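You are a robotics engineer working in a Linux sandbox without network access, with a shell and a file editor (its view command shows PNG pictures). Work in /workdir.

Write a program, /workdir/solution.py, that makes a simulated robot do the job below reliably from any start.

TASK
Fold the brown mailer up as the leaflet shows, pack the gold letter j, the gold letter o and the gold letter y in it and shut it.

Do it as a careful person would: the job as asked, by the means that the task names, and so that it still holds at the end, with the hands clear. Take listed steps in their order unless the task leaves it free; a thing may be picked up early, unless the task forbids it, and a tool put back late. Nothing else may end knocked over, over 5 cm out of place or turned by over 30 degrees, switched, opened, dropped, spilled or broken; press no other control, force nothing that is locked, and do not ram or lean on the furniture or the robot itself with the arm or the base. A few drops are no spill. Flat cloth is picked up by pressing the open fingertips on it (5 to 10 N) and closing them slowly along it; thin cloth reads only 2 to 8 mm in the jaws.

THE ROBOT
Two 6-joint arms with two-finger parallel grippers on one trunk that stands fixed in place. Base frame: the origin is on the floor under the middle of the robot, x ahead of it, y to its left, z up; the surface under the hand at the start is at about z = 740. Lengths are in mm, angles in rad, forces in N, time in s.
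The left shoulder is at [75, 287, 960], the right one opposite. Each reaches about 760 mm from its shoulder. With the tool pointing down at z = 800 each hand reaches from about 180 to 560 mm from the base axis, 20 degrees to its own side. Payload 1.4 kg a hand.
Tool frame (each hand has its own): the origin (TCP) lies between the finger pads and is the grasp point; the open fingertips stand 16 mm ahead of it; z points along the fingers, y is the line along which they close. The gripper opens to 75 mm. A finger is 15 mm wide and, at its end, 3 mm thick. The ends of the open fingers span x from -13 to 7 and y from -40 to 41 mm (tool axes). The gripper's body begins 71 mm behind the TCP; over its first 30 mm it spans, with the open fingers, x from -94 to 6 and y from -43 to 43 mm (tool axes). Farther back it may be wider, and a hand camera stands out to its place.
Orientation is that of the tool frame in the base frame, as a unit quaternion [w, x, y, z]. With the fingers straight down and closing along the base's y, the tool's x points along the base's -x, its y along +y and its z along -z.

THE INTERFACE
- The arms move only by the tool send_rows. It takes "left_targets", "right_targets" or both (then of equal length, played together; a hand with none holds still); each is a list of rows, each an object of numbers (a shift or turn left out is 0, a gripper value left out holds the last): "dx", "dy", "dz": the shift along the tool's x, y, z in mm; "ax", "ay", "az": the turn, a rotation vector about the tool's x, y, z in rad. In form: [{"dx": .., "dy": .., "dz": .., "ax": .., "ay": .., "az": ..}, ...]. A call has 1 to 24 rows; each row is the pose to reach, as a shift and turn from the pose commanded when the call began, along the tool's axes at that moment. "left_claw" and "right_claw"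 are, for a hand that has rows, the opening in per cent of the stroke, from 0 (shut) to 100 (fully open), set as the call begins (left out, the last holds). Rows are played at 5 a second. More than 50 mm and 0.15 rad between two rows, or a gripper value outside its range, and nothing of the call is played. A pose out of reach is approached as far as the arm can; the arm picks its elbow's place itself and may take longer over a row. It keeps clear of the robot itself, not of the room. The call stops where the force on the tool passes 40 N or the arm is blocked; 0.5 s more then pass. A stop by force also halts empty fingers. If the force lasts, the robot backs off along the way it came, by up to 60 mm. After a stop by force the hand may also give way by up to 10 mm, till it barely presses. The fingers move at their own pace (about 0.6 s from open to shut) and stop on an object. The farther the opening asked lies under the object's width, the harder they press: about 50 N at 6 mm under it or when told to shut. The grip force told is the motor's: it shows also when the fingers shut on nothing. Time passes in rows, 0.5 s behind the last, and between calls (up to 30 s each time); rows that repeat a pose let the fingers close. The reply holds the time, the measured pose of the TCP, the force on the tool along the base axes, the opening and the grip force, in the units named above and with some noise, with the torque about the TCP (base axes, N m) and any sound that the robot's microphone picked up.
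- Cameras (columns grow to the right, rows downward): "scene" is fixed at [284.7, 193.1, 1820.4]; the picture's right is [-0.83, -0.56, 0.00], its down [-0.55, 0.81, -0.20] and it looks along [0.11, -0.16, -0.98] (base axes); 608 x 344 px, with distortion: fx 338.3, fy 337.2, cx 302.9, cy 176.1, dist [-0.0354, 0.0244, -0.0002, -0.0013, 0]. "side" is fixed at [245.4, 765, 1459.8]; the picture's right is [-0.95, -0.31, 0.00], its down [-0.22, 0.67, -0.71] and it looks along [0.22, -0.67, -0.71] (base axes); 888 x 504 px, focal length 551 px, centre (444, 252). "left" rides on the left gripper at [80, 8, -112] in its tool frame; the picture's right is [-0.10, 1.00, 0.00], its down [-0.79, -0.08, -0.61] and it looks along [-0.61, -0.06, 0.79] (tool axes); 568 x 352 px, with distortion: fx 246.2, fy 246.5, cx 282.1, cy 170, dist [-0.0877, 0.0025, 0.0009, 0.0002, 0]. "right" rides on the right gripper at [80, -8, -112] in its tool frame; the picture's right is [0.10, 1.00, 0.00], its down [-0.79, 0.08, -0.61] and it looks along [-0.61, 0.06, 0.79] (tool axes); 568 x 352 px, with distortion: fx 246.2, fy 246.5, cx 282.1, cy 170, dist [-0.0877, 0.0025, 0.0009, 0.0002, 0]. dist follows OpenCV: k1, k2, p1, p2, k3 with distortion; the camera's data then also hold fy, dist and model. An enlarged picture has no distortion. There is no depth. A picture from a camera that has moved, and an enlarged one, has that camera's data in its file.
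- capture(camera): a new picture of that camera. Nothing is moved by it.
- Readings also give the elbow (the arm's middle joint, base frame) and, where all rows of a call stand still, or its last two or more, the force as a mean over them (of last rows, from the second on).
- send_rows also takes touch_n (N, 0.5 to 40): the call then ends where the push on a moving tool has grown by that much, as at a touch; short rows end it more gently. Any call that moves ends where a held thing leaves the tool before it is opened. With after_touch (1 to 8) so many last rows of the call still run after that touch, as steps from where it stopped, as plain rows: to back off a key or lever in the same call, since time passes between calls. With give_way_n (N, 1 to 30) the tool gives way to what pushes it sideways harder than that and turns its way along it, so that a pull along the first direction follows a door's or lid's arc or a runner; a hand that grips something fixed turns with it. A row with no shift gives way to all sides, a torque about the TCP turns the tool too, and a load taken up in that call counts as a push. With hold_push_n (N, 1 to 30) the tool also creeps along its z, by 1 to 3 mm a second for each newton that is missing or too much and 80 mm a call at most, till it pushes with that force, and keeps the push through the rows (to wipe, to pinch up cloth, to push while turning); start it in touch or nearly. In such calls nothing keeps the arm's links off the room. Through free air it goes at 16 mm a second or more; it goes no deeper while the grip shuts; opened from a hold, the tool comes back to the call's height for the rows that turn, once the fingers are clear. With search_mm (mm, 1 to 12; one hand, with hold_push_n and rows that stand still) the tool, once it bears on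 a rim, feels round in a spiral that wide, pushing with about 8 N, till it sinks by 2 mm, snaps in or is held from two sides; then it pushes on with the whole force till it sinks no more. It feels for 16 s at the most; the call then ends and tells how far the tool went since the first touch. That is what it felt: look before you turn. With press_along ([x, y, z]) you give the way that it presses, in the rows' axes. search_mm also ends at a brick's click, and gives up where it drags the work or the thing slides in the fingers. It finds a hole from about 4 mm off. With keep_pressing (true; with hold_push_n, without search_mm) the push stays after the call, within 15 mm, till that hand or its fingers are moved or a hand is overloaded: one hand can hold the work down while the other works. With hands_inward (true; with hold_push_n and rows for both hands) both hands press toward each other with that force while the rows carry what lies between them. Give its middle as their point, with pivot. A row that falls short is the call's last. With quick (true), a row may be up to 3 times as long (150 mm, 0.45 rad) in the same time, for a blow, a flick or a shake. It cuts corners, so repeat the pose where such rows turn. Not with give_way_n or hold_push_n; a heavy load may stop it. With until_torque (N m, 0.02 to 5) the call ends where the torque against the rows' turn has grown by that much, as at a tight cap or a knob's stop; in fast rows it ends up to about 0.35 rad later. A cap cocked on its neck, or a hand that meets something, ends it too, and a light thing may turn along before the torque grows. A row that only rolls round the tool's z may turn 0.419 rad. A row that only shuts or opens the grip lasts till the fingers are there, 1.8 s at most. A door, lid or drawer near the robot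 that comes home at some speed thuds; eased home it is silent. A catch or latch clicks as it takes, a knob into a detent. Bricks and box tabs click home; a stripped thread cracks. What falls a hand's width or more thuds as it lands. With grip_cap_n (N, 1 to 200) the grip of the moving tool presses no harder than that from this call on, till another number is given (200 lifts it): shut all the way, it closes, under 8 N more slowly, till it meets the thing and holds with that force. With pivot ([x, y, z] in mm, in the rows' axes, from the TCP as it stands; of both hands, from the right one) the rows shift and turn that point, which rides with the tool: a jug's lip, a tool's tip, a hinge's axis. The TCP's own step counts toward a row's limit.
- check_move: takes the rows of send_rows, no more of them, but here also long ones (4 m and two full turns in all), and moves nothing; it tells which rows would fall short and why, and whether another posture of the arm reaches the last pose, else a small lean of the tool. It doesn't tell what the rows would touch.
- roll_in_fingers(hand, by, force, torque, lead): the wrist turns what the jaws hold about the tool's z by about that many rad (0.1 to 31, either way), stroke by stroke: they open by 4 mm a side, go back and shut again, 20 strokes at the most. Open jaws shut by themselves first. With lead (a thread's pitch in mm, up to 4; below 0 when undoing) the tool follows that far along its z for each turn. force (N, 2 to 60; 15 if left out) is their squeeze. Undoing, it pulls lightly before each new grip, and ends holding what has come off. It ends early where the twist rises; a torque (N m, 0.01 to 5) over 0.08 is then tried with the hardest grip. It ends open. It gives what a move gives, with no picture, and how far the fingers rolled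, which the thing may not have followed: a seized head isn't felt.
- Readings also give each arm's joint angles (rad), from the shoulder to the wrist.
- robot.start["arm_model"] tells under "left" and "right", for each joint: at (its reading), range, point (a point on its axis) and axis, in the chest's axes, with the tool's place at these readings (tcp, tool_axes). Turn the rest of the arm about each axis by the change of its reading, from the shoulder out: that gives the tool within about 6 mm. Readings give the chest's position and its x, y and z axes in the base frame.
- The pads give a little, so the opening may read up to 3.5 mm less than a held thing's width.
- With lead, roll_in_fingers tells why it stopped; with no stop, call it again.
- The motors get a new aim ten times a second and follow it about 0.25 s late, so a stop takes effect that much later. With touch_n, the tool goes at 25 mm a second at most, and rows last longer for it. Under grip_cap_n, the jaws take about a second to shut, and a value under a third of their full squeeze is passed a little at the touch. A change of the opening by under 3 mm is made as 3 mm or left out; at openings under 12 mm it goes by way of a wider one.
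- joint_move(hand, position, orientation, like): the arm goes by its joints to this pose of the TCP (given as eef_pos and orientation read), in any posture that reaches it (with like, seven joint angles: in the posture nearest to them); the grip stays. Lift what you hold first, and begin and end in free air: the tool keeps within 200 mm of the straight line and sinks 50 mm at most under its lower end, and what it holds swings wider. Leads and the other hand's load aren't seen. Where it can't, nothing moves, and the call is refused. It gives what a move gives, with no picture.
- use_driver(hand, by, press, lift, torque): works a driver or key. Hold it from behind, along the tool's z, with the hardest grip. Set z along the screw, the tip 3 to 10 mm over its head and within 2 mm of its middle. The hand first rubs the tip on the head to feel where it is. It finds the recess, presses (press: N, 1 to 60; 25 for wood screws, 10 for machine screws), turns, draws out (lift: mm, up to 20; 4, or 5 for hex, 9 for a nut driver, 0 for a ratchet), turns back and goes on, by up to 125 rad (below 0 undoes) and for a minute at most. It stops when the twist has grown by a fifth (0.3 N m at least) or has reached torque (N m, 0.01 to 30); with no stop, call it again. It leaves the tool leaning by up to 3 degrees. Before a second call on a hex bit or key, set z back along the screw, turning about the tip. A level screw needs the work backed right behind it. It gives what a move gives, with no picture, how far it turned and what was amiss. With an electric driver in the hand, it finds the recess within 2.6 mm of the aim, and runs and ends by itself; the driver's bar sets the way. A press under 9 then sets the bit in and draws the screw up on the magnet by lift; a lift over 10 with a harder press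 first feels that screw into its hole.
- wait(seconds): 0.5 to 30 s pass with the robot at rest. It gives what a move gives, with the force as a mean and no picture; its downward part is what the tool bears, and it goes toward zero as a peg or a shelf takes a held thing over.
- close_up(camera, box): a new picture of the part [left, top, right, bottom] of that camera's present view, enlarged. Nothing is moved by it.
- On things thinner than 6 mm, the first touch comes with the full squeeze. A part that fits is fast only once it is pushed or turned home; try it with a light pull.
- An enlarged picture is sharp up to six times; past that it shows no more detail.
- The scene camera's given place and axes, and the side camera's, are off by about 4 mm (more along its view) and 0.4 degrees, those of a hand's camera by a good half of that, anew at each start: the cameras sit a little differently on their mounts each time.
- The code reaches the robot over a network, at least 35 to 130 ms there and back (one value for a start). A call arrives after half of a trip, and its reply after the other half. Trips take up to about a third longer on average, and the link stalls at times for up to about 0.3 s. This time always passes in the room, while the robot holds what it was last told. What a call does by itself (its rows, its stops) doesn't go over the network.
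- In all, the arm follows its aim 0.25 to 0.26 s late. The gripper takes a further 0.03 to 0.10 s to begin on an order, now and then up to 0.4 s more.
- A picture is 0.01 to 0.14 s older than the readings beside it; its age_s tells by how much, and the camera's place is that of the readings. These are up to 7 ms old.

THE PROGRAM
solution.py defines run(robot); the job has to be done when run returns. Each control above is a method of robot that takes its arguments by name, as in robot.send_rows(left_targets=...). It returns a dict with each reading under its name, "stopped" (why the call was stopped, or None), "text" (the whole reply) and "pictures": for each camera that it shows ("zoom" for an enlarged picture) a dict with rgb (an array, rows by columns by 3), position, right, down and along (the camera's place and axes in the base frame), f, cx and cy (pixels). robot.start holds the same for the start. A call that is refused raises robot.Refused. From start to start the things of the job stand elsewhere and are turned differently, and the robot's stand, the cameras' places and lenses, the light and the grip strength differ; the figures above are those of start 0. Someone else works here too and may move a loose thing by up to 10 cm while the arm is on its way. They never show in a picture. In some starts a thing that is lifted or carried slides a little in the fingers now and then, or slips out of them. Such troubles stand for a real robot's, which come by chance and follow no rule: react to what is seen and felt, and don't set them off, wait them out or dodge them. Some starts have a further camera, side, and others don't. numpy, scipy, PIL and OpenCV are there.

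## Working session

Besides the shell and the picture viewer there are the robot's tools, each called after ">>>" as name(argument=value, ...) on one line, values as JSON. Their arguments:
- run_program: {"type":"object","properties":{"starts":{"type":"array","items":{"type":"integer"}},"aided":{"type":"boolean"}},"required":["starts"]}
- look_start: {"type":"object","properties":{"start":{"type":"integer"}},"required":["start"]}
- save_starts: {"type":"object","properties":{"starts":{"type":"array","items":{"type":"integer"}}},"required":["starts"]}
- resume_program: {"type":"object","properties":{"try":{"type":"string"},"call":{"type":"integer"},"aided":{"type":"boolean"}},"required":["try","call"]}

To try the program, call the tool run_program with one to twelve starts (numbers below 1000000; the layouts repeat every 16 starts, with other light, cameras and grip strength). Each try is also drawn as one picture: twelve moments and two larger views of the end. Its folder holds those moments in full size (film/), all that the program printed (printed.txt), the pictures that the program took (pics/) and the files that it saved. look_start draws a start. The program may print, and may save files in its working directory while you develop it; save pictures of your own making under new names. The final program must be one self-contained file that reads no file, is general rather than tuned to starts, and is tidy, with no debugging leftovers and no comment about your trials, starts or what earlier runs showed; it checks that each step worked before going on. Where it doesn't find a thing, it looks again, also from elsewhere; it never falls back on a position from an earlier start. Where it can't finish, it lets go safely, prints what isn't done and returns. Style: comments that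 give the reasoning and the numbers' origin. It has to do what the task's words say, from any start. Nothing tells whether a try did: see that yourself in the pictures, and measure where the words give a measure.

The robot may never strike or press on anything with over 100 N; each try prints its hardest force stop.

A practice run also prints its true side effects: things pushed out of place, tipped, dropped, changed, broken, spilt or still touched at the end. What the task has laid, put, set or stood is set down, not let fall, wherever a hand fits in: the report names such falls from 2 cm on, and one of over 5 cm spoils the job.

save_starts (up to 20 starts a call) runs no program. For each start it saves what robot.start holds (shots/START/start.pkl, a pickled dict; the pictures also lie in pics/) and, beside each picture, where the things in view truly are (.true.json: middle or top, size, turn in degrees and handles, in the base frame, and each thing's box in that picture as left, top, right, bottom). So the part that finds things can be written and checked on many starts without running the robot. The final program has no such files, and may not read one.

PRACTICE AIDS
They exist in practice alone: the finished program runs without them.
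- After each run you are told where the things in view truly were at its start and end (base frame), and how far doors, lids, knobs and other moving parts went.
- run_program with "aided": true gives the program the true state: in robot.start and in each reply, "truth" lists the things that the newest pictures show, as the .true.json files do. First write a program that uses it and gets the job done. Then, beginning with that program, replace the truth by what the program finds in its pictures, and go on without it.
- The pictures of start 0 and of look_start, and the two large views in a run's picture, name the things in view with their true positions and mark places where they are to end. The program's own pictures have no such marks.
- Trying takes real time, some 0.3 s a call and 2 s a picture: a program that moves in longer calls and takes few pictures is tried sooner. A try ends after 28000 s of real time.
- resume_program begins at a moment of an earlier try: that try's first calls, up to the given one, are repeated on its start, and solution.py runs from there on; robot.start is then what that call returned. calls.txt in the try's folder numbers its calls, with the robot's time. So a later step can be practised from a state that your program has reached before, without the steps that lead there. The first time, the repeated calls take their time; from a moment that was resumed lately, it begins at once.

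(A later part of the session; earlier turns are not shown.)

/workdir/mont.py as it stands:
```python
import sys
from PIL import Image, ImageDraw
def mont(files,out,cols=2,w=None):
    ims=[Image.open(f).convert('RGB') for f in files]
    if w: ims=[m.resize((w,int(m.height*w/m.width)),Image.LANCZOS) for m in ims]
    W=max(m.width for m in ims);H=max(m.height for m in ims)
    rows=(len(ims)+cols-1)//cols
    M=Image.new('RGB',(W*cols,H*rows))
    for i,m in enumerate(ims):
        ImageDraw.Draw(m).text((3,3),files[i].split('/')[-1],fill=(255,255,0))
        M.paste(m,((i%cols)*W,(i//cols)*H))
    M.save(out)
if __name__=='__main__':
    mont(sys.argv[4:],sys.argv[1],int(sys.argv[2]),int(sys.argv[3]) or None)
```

View /workdir/pics/m.png

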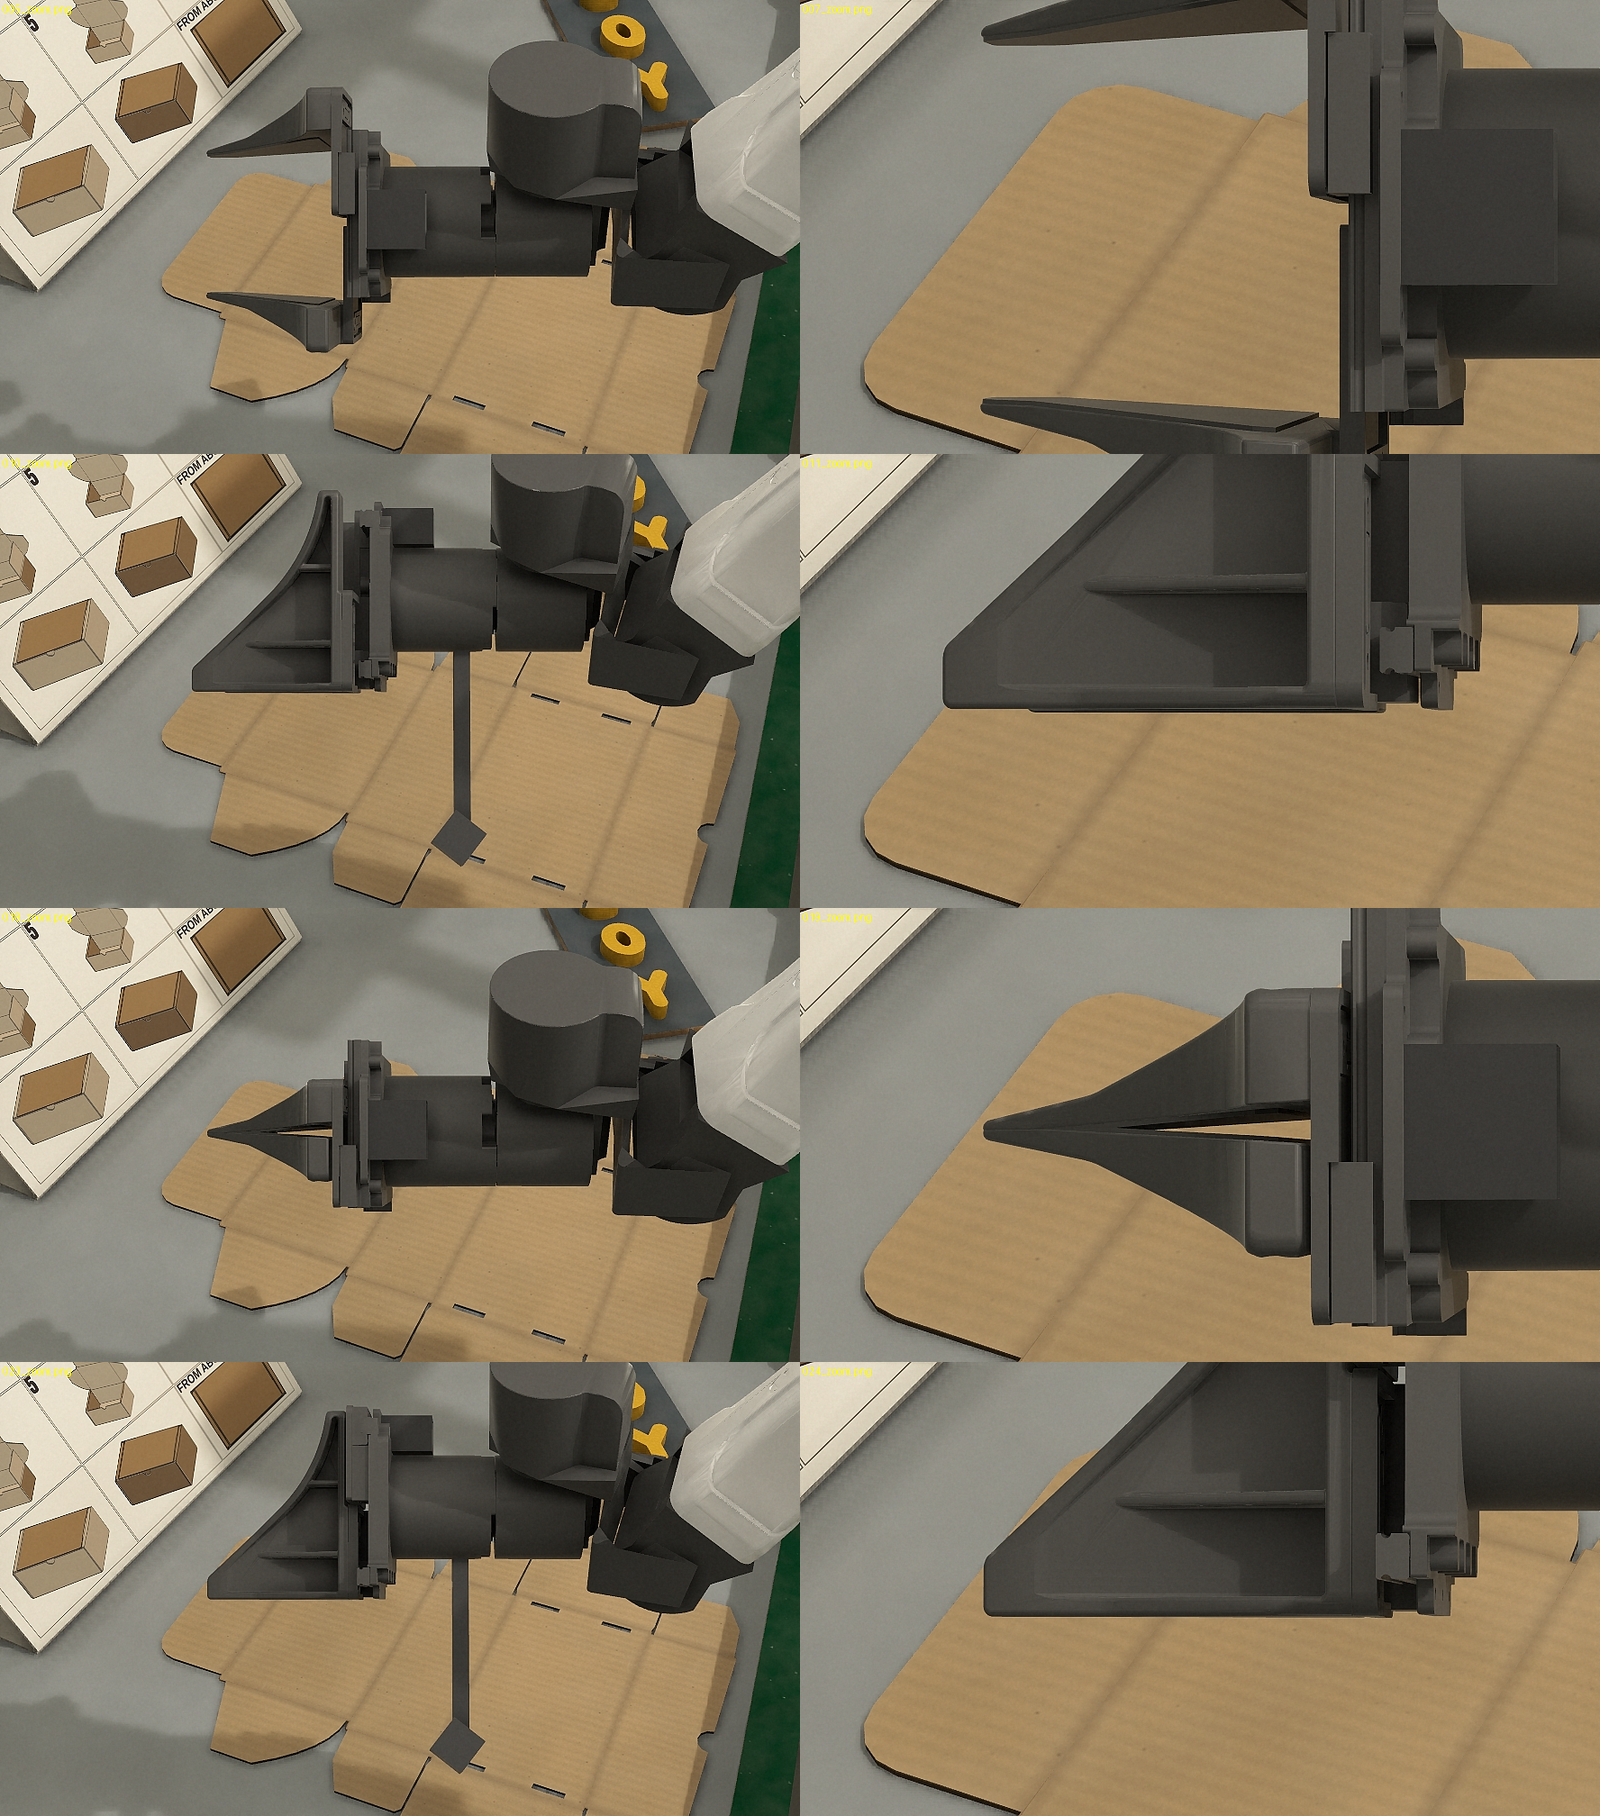

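```bash
cd /workdir; python3 -c "import mujoco; print(mujoco.__version__)"; cat > geo.py <<'E'
import json,glob,collections
import numpy as np
acc=collections.defaultdict(list)
for s in range(16):
    T={}
    for f in sorted(glob.glob(f'shots/{s}/pics/*.true.json')):
        for t in json.load(open(f))['things']: T.setdefault(t['name'],t)
    c=np.array(T['brown mailer']['centre'][:2]); a=np.radians(T['brown mailer']['yaw']+90)
    R=np.array([[np.cos(a),-np.sin(a)],[np.sin(a),np.cos(a)]])
    for n,t in T.items():
        if 'moves' in t:
            for k in('centre','pivot'): acc[n,k].append(R.T@(np.array(t[k][:2])-c))
            if 'handles' in t: acc[n,'handle'].append(R.T@(np.array(t['handles'][0][:2])-c))
    acc['inside','top'].append(R.T@(np.array(T['brown mailer inside']['top'][:2])-c))
for k in sorted(acc): print(k,len(acc[k]),np.mean(acc[k],0).round(2),np.std(acc[k],0).round(1))
E
python3 geo.py
cat > rect.py <<'E'
import json,cv2,numpy as np
def load(p):
    c=json.load(open(p+'.json')); c={k:(np.array(v) if isinstance(v,list) else v) for k,v in c.items()}
    c['rgb']=cv2.imread(p+'.png')[:,:,::-1].copy(); return c
def proj(c,P):
    d=np.asarray(P,float)-c['position']; z=d@c['along']; x=d@c['right']/z; y=d@c['down']/z
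    if 'dist' in c:
        k1,k2,p1,p2,k3=c['dist']; r2=x*x+y*y; k=1+k1*r2+k2*r2*r2+k3*r2**3
        x,y=x*k+2*p1*x*y+p2*(r2+2*x*x), y*k+p1*(r2+2*y*y)+2*p2*x*y
    return np.stack([c['cx']+c['f']*x,c['cy']+c.get('fy',c['f'])*y],-1)
if __name__=='__main__':
    c=load('runs/002_start0/pics/006_zoom')
    a=np.radians(-3.6); S=3
    u,v=np.meshgrid(np.arange(-160,350,1/S),np.arange(270,-270,-1/S))
    P=np.stack([359+u*np.cos(a)-v*np.sin(a),178+u*np.sin(a)+v*np.cos(a),0*u+743],-1)
    m=proj(c,P).astype(np.float32)
    im=cv2.remap(c['rgb'],m[...,0],m[...,1],cv2.INTER_CUBIC)
    im=np.clip(im*1.5,0,255).astype(np.uint8)
    for g in range(-150,350,50):
        cv2.line(im,((g+160)*S,0),((g+160)*S,15),(255,0,0)); cv2.putText(im,str(g),((g+160)*S,30),0,.5,(255,0,0))
    cv2.imwrite('pics/m.png',im[:,:,::-1])
E
python3 rect.py
```

```text
3.10.0
('brown mailer back wall', 'centre') 16 [99.17  0.15] [0.4 0.7]
('brown mailer back wall', 'pivot') 16 [61.54  0.15] [0.3 0.6]
('brown mailer front wall', 'centre') 16 [-98.77  -0.14] [0.5 0.5]
('brown mailer front wall', 'pivot') 16 [-6.153e+01 -5.000e-02] [0.4 0.5]
('brown mailer left back ear', 'centre') 11 [ 97.57 122.63] [0.6 0.7]
('brown mailer left back ear', 'handle') 11 [ 93.52 144.32] [0.6 0.7]
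('brown mailer left back ear', 'pivot') 11 [99.8  95.03] [0.5 0.7]
('brown mailer left front ear', 'centre') 16 [-97.9  122.46] [0.4 0.6]
('brown mailer left front ear', 'handle') 16 [-93.93 144.18] [0.5 0.6]
('brown mailer left front ear', 'pivot') 16 [-99.8   94.71] [0.5 0.6]
('brown mailer left inner wall', 'centre') 3 [ -0.58 217.26] [1.  0.5]
('brown mailer left inner wall', 'handle') 3 [ -0.26 246.84] [1.1 0.2]
('brown mailer left inner wall', 'pivot') 3 [ -0.25 180.18] [1.1 0.3]
('brown mailer left outer wall', 'centre') 16 [-1.2000e-01  1.3603e+02] [0.5 0.5]
('brown mailer left outer wall', 'pivot') 16 [-4.000e-02  9.825e+01] [0.4 0.4]
('brown mailer left wall top', 'centre') 9 [2.0000e-02 1.7668e+02] [0.8 0.4]
('brown mailer left wall top', 'pivot') 9 [1.0000e-02 1.7336e+02] [0.9 0.4]
('brown mailer lid', 'centre') 1 [196.   0.] [0. 0.]
('brown mailer lid', 'pivot') 1 [136.   0.] [0. 0.]
('brown mailer right back ear', 'centre') 16 [  97.7  -122.55] [0.9 0.7]
('brown mailer right back ear', 'handle') 16 [  93.74 -144.42] [0.9 0.7]
('brown mailer right back ear', 'pivot') 16 [ 99.91 -94.71] [0.7 0.6]
('brown mailer right front ear', 'centre') 16 [ -97.48 -122.77] [0.9 0.5]
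('brown mailer right front ear', 'handle') 16 [ -93.65 -144.52] [1.  0.4]
('brown mailer right front ear', 'pivot') 16 [-99.65 -95.15] [0.6 0.5]
('brown mailer right inner wall', 'centre') 14 [   0.22 -217.22] [1.2 0.3]
('brown mailer right inner wall', 'handle') 14 [   0.3  -246.45] [1.2 0.4]
('brown mailer right inner wall', 'pivot') 14 [   0.23 -180.03] [1.1 0.4]
('brown mailer right lid wing', 'centre') 3 [ 197.17 -114.28] [0.5 0.6]
('brown mailer right lid wing', 'handle') 3 [ 208.85 -143.77] [0.6 0.2]
('brown mailer right lid wing', 'pivot') 3 [195.57 -86.03] [0.5 0.7]
('brown mailer right outer wall', 'centre') 16 [   0.21 -135.99] [0.9 0.3]
('brown mailer right outer wall', 'pivot') 16 [  0.12 -98.41] [0.7 0.4]
('brown mailer right wall top', 'centre') 16 [   0.21 -176.97] [1.  0.4]
('brown mailer right wall top', 'pivot') 16 [   0.26 -173.28] [1.  0.4]
('inside', 'top') 16 [ 3.99 -0.04] [0.3 0.5]
```

View /workdir/pics/m.png

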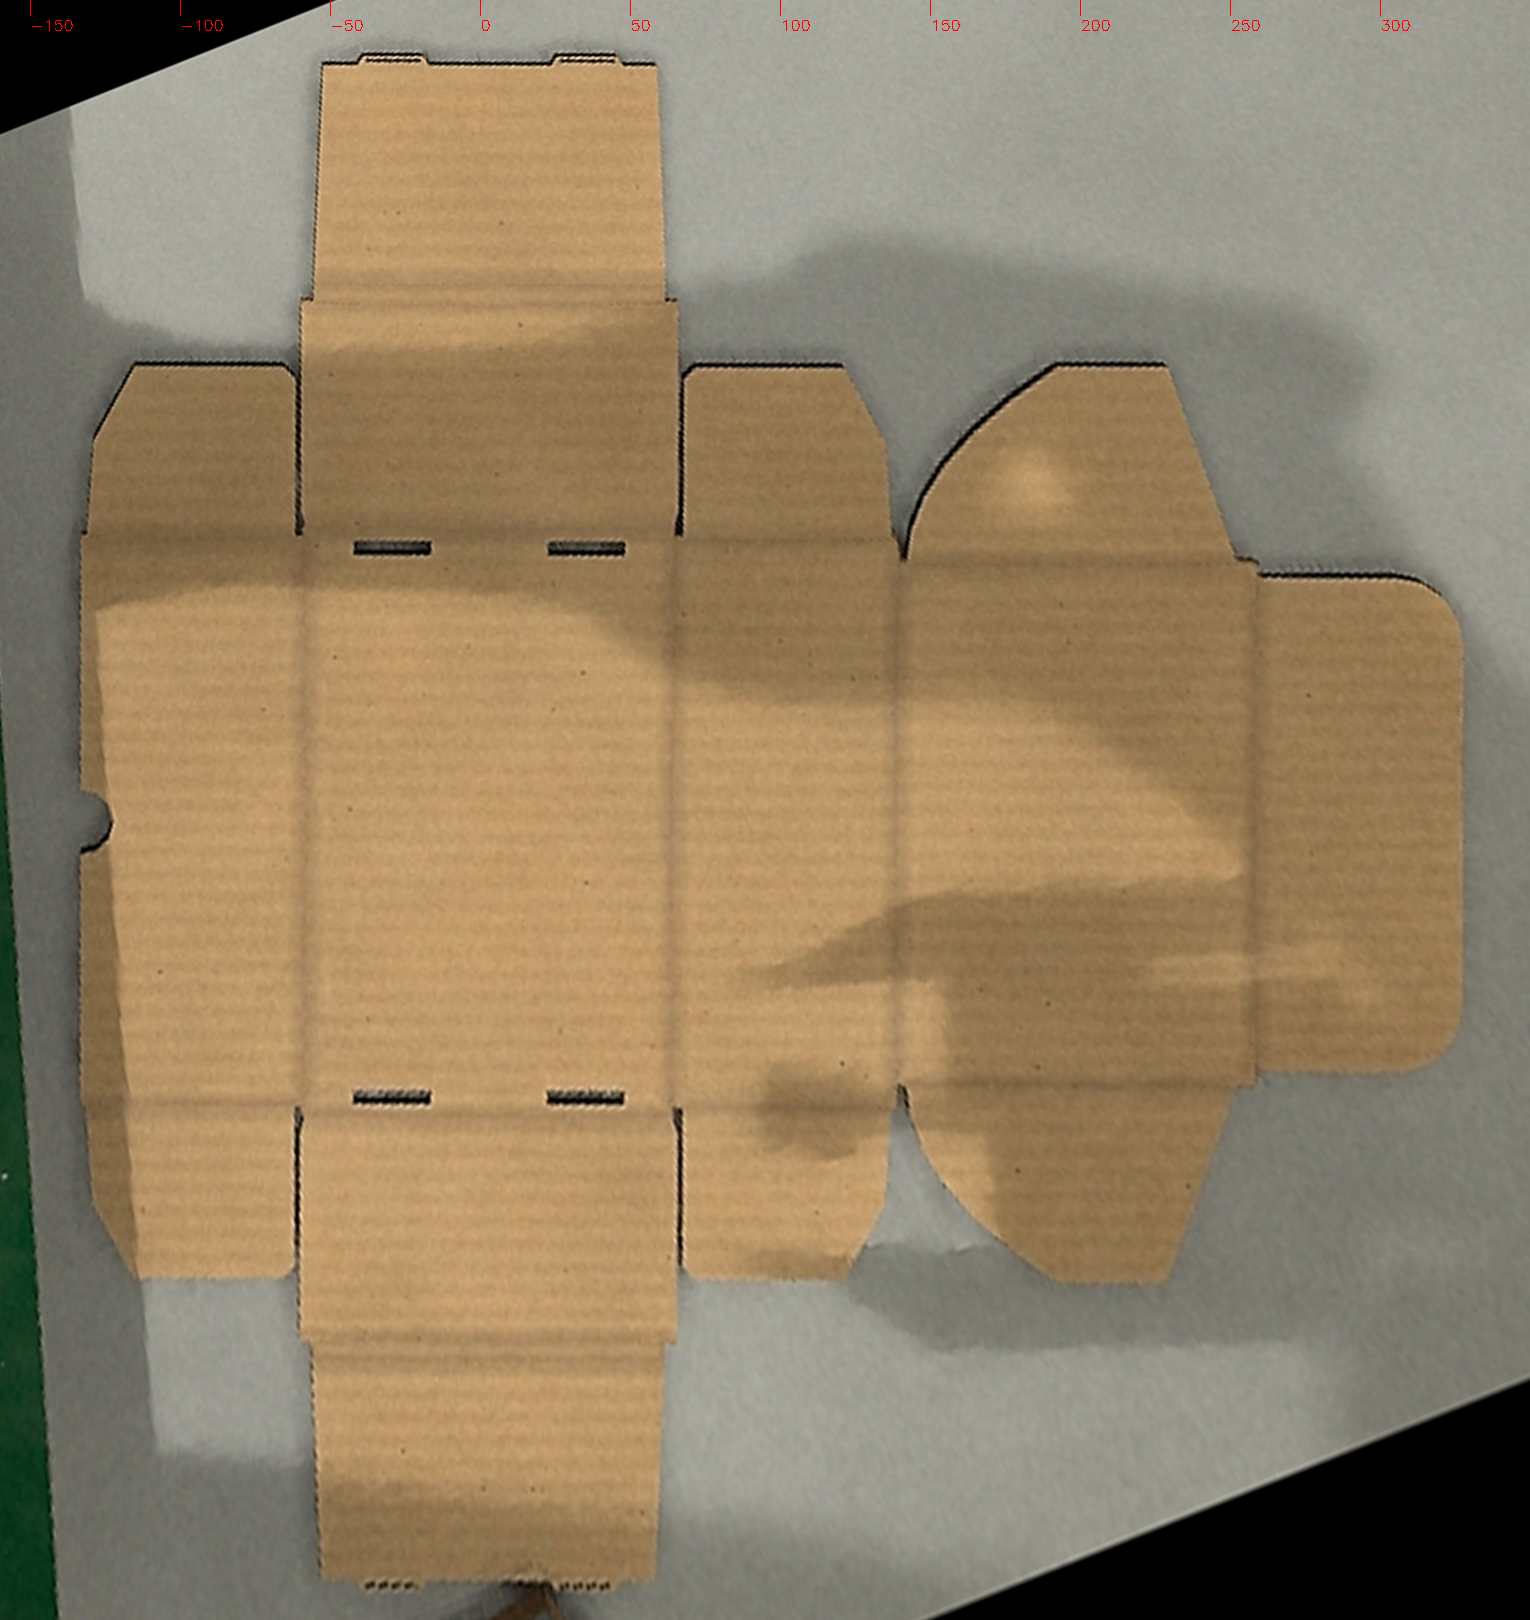

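```bash
mkdir -p /workdir/dev; cd /workdir
cat > solution.py <<'E'
import numpy as np, pickle
from scipy.spatial.transform import Rotation as Ro
def quat(R):
    q=Ro.from_matrix(R).as_quat(); return [q[3],q[0],q[1],q[2]]
D=np.diag([-1.,1,-1])
def ori(yaw,pitch=0,roll=0):
    return Ro.from_euler('z',yaw,degrees=True).as_matrix()@Ro.from_euler('y',-pitch,degrees=True).as_matrix()@Ro.from_euler('x',roll,degrees=True).as_matrix()@D
def run(robot):
    log=[]
    T={t['name']:t for t in robot.start['truth']}
    c=np.array(T['brown mailer']['centre'])
    rng=np.random.default_rng(1)
    for hand,s in (('left',1),('right',-1)):
        other='right' if s>0 else 'left'
        robot.joint_move(hand=other, position=[200,-s*520,1000], orientation=[0,0,1,0])
        n=0
        for k in range(60):
            R=ori(rng.uniform(-70,70)-s*20,rng.uniform(-35,25),rng.uniform(-20,20))
            look=R@np.array([-.35,0,.94])
            aim=c+np.array([rng.uniform(-30,80),rng.uniform(-80,80),0])
            cam=aim-look*rng.uniform(230,330)
            P=cam-R@np.array([80,0,-112])
            if P[2]<830: continue
            try: r=robot.joint_move(hand=hand, position=list(P), orientation=quat(R))
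            except robot.Refused as e: continue
            r=robot.wait(seconds=0.5)
            p=robot.capture(camera=hand)
            log.append(dict(hand=hand,cmd=(P,R),r={k:v for k,v in r.items() if k not in('pictures','truth')},pic=p['pictures'][hand]))
            n+=1
            if n>=16: break
        robot.joint_move(hand=hand, position=[200,s*520,1000], orientation=[0,0,1,0])
    sc=robot.capture(camera='scene')['pictures']['scene']
    pickle.dump(dict(log=log,scene=sc,truth=T,model=robot.start['arm_model']),open('cal.pkl','wb'))
E
```

```text
(no output)
```

>>> run_program(starts=[15,6], aided=true)

```text
start 15: the program ran to its end; ended at 84 s after 143 calls; force stops 0; side effects: none; picture: runs/004_start15/film.png
truly, at the start (base frame, mm): brown mailer middle [364.0, 119.0, 741.0], turned -82.0 degrees; gold letter j middle [487.0, -324.0, 757.0], turned -130.0 degrees; brown mailer inside top [368.0, 120.0, 743.0], turned -82.0 degrees; gold letter o middle [420.0, -267.0, 757.0], turned -130.0 degrees; gold letter y middle [352.0, -211.0, 757.0], turned -130.0 degrees; brown mailer front wall middle [267.0, 105.0, 741.0], turned to 0.0 degrees (shut 90.0, open 0.0); brown mailer right front ear middle [286.0, -16.0, 741.0], turned to -0.0 degrees (shut 90.0, open 0.0); brown mailer right inner wall middle [396.0, -96.0, 741.0], turned to 0.0 degrees (shut 90.0, open 0.0); brown mailer right wall top middle [390.0, -56.0, 741.0], turned to 0.0 degrees (shut 90.0, open 0.0); brown mailer left front ear middle [250.0, 226.0, 741.0], turned to -0.0 degrees (shut 90.0, open 0.0); brown mailer right outer wall middle [384.0, -15.0, 741.0], turned to 0.0 degrees (shut 90.0, open 0.0); order board middle [420.0, -267.0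, 744.0], turned -130.0 degrees; brown mailer left outer wall middle [345.0, 254.0, 741.0], turned to 0.0 degrees (shut 90.0, open 0.0); brown mailer back wall middle [463.0, 133.0, 741.0], turned to -0.0 degrees (shut 90.0, open 0.0); brown mailer right back ear middle [479.0, 12.0, 741.0], turned to 0.0 degrees (shut 90.0, open 0.0); brown mailer left wall top middle [339.0, 294.0, 741.0], turned to 0.0 degrees (shut 90.0, open 0.0)
truly, at the end (base frame, mm): brown mailer middle [364.0, 119.0, 741.0], turned -82.0 degrees; gold letter j middle [487.0, -324.0, 757.0], turned -130.0 degrees; brown mailer inside top [368.0, 120.0, 743.0], turned -82.0 degrees; gold letter o middle [420.0, -267.0, 757.0], turned -130.0 degrees; gold letter y middle [352.0, -211.0, 757.0], turned -130.0 degrees; brown mailer left inner wall middle [333.0, 334.0, 741.0], turned to 0.0 degrees (shut 90.0, open 0.0); brown mailer left wall top middle [339.0, 294.0, 741.0], turned to 0.0 degrees (shut 90.0, open 0.0); brown mailer left front ear middle [250.0, 226.0, 741.0], turned to -0.0 degrees (shut 90.0, open 0.0); brown mailer left outer wall middle [345.0, 254.0, 741.0], turned to 0.0 degrees (shut 90.0, open 0.0); order board middle [420.0, -267.0, 744.0], turned -130.0 degrees
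truly, parts that move: brown mailer front wall turns from 90 (shut) to 0 (open) degrees: 0 at the start, 0 to 0 on the way, 0 at the end; brown mailer right front ear turns from 90 (shut) to 0 (open) degrees: -0 at the start, -0 to -0 on the way, -0 at the end; brown mailer right inner wall turns from 90 (shut) to 0 (open) degrees: 0 at the start, 0 to 0 on the way, 0 at the end; brown mailer right wall top turns from 90 (shut) to 0 (open) degrees: 0 at the start, 0 to 0 on the way, 0 at the end; brown mailer left front ear turns from 90 (shut) to 0 (open) degrees: -0 at the start, -0 to -0 on the way, -0 at the end; brown mailer right outer wall turns from 90 (shut) to 0 (open) degrees: 0 at the start, 0 to 0 on the way, 0 at the end; brown mailer left outer wall turns from 90 (shut) to 0 (open) degrees: 0 at the start, 0 to 0 on the way, 0 at the end; brown mailer back wall turns from 90 (shut) to 0 (open) degrees: -0 at the start, -0 to -0 on the way, -0 at the end

start 6: the program ran to its end; ended at 86 s after 138 calls; force stops 0; side effects: none; picture: runs/004_start6/film.png
truly, at the start (base frame, mm): brown mailer middle [304.0, 119.0, 741.0], turned -103.0 degrees; gold letter j middle [273.0, -222.0, 757.0], turned 56.0 degrees; brown mailer inside top [308.0, 118.0, 743.0], turned -103.0 degrees; gold letter o middle [346.0, -272.0, 757.0], turned 56.0 degrees; gold letter y middle [419.0, -321.0, 757.0], turned 56.0 degrees; order board middle [346.0, -272.0, 744.0], turned 56.0 degrees; brown mailer right outer wall middle [275.0, -14.0, 741.0], turned to 0.0 degrees (shut 90.0, open 0.0); brown mailer right front ear middle [182.0, 21.0, 741.0], turned to -0.0 degrees (shut 90.0, open 0.0); brown mailer front wall middle [208.0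, 141.0, 741.0], turned to 0.0 degrees (shut 90.0, open 0.0); brown mailer right wall top middle [266.0, -54.0, 741.0], turned to 0.0 degrees (shut 90.0, open 0.0); brown mailer right back ear middle [373.0, -22.0, 741.0], turned to 0.0 degrees (shut 90.0, open 0.0); brown mailer back wall middle [401.0, 98.0, 741.0], turned to -0.0 degrees (shut 90.0, open 0.0); brown mailer right inner wall middle [257.0, -93.0, 741.0], turned to 0.0 degrees (shut 90.0, open 0.0); brown mailer left outer wall middle [334.0, 252.0, 741.0], turned to 0.0 degrees (shut 90.0, open 0.0); brown mailer left front ear middle [236.0, 260.0, 741.0], turned to -0.0 degrees (shut 90.0, open 0.0); brown mailer right lid wing middle [471.0, -36.0, 741.0], turned to 0.0 degrees (shut 90.0, open 0.0)
truly, at the end (base frame, mm): brown mailer middle [304.0, 119.0, 741.0], turned -103.0 degrees; gold letter j middle [273.0, -222.0, 757.0], turned 56.0 degrees; brown mailer inside top [308.0, 118.0, 743.0], turned -103.0 degrees; gold letter o middle [346.0, -272.0, 757.0], turned 56.0 degrees; gold letter y middle [419.0, -321.0, 757.0], turned 56.0 degrees; brown mailer left inner wall middle [352.0, 331.0, 741.0], turned to 0.0 degrees (shut 90.0, open 0.0); brown mailer left front ear middle [236.0, 260.0, 741.0], turned to -0.0 degrees (shut 90.0, open 0.0); brown mailer left wall top middle [343.0, 292.0, 741.0], turned to 0.0 degrees (shut 90.0, open 0.0); order board middle [346.0, -272.0, 744.0], turned 56.0 degrees; brown mailer left outer wall middle [334.0, 252.0, 741.0], turned to 0.0 degrees (shut 90.0, open 0.0); brown mailer left back ear middle [426.0, 218.0, 741.0], turned to 0.0 degrees (shut 90.0, open 0.0); brown mailer front wall middle [208.0, 141.0, 741.0], turned to 0.0 degrees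 (shut 90.0, open 0.0)
truly, parts that move: brown mailer right outer wall turns from 90 (shut) to 0 (open) degrees: 0 at the start, 0 to 0 on the way, 0 at the end; brown mailer right front ear turns from 90 (shut) to 0 (open) degrees: -0 at the start, -0 to -0 on the way, -0 at the end; brown mailer front wall turns from 90 (shut) to 0 (open) degrees: 0 at the start, 0 to 0 on the way, 0 at the end; brown mailer right wall top turns from 90 (shut) to 0 (open) degrees: 0 at the start, 0 to 0 on the way, 0 at the end; brown mailer right back ear turns from 90 (shut) to 0 (open) degrees: 0 at the start, 0 to 0 on the way, 0 at the end; brown mailer back wall turns from 90 (shut) to 0 (open) degrees: -0 at the start, -0 to -0 on the way, -0 at the end; brown mailer right inner wall turns from 90 (shut) to 0 (open) degrees: 0 at the start, 0 to 0 on the way, 0 at the end; brown mailer left outer wall turns from 90 (shut) to 0 (open) degrees: 0 at the start, 0 to 0 on the way, 0 at the end
```

```bash
cd /workdir; ls runs/004_start15 runs/004_start6; python3 mont.py pics/m.png 4 480 $(ls runs/004_start15/pics/*left.png | head -9 | tail -8) $(ls runs/004_start15/pics/*right.png | head -9 | tail -4)
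```

```text
runs/004_start15:
cal.pkl
calls.txt
film
film.png
pics
printed.txt
solution.py

runs/004_start6:
cal.pkl
calls.txt
film
film.png
pics
printed.txt
solution.py
```

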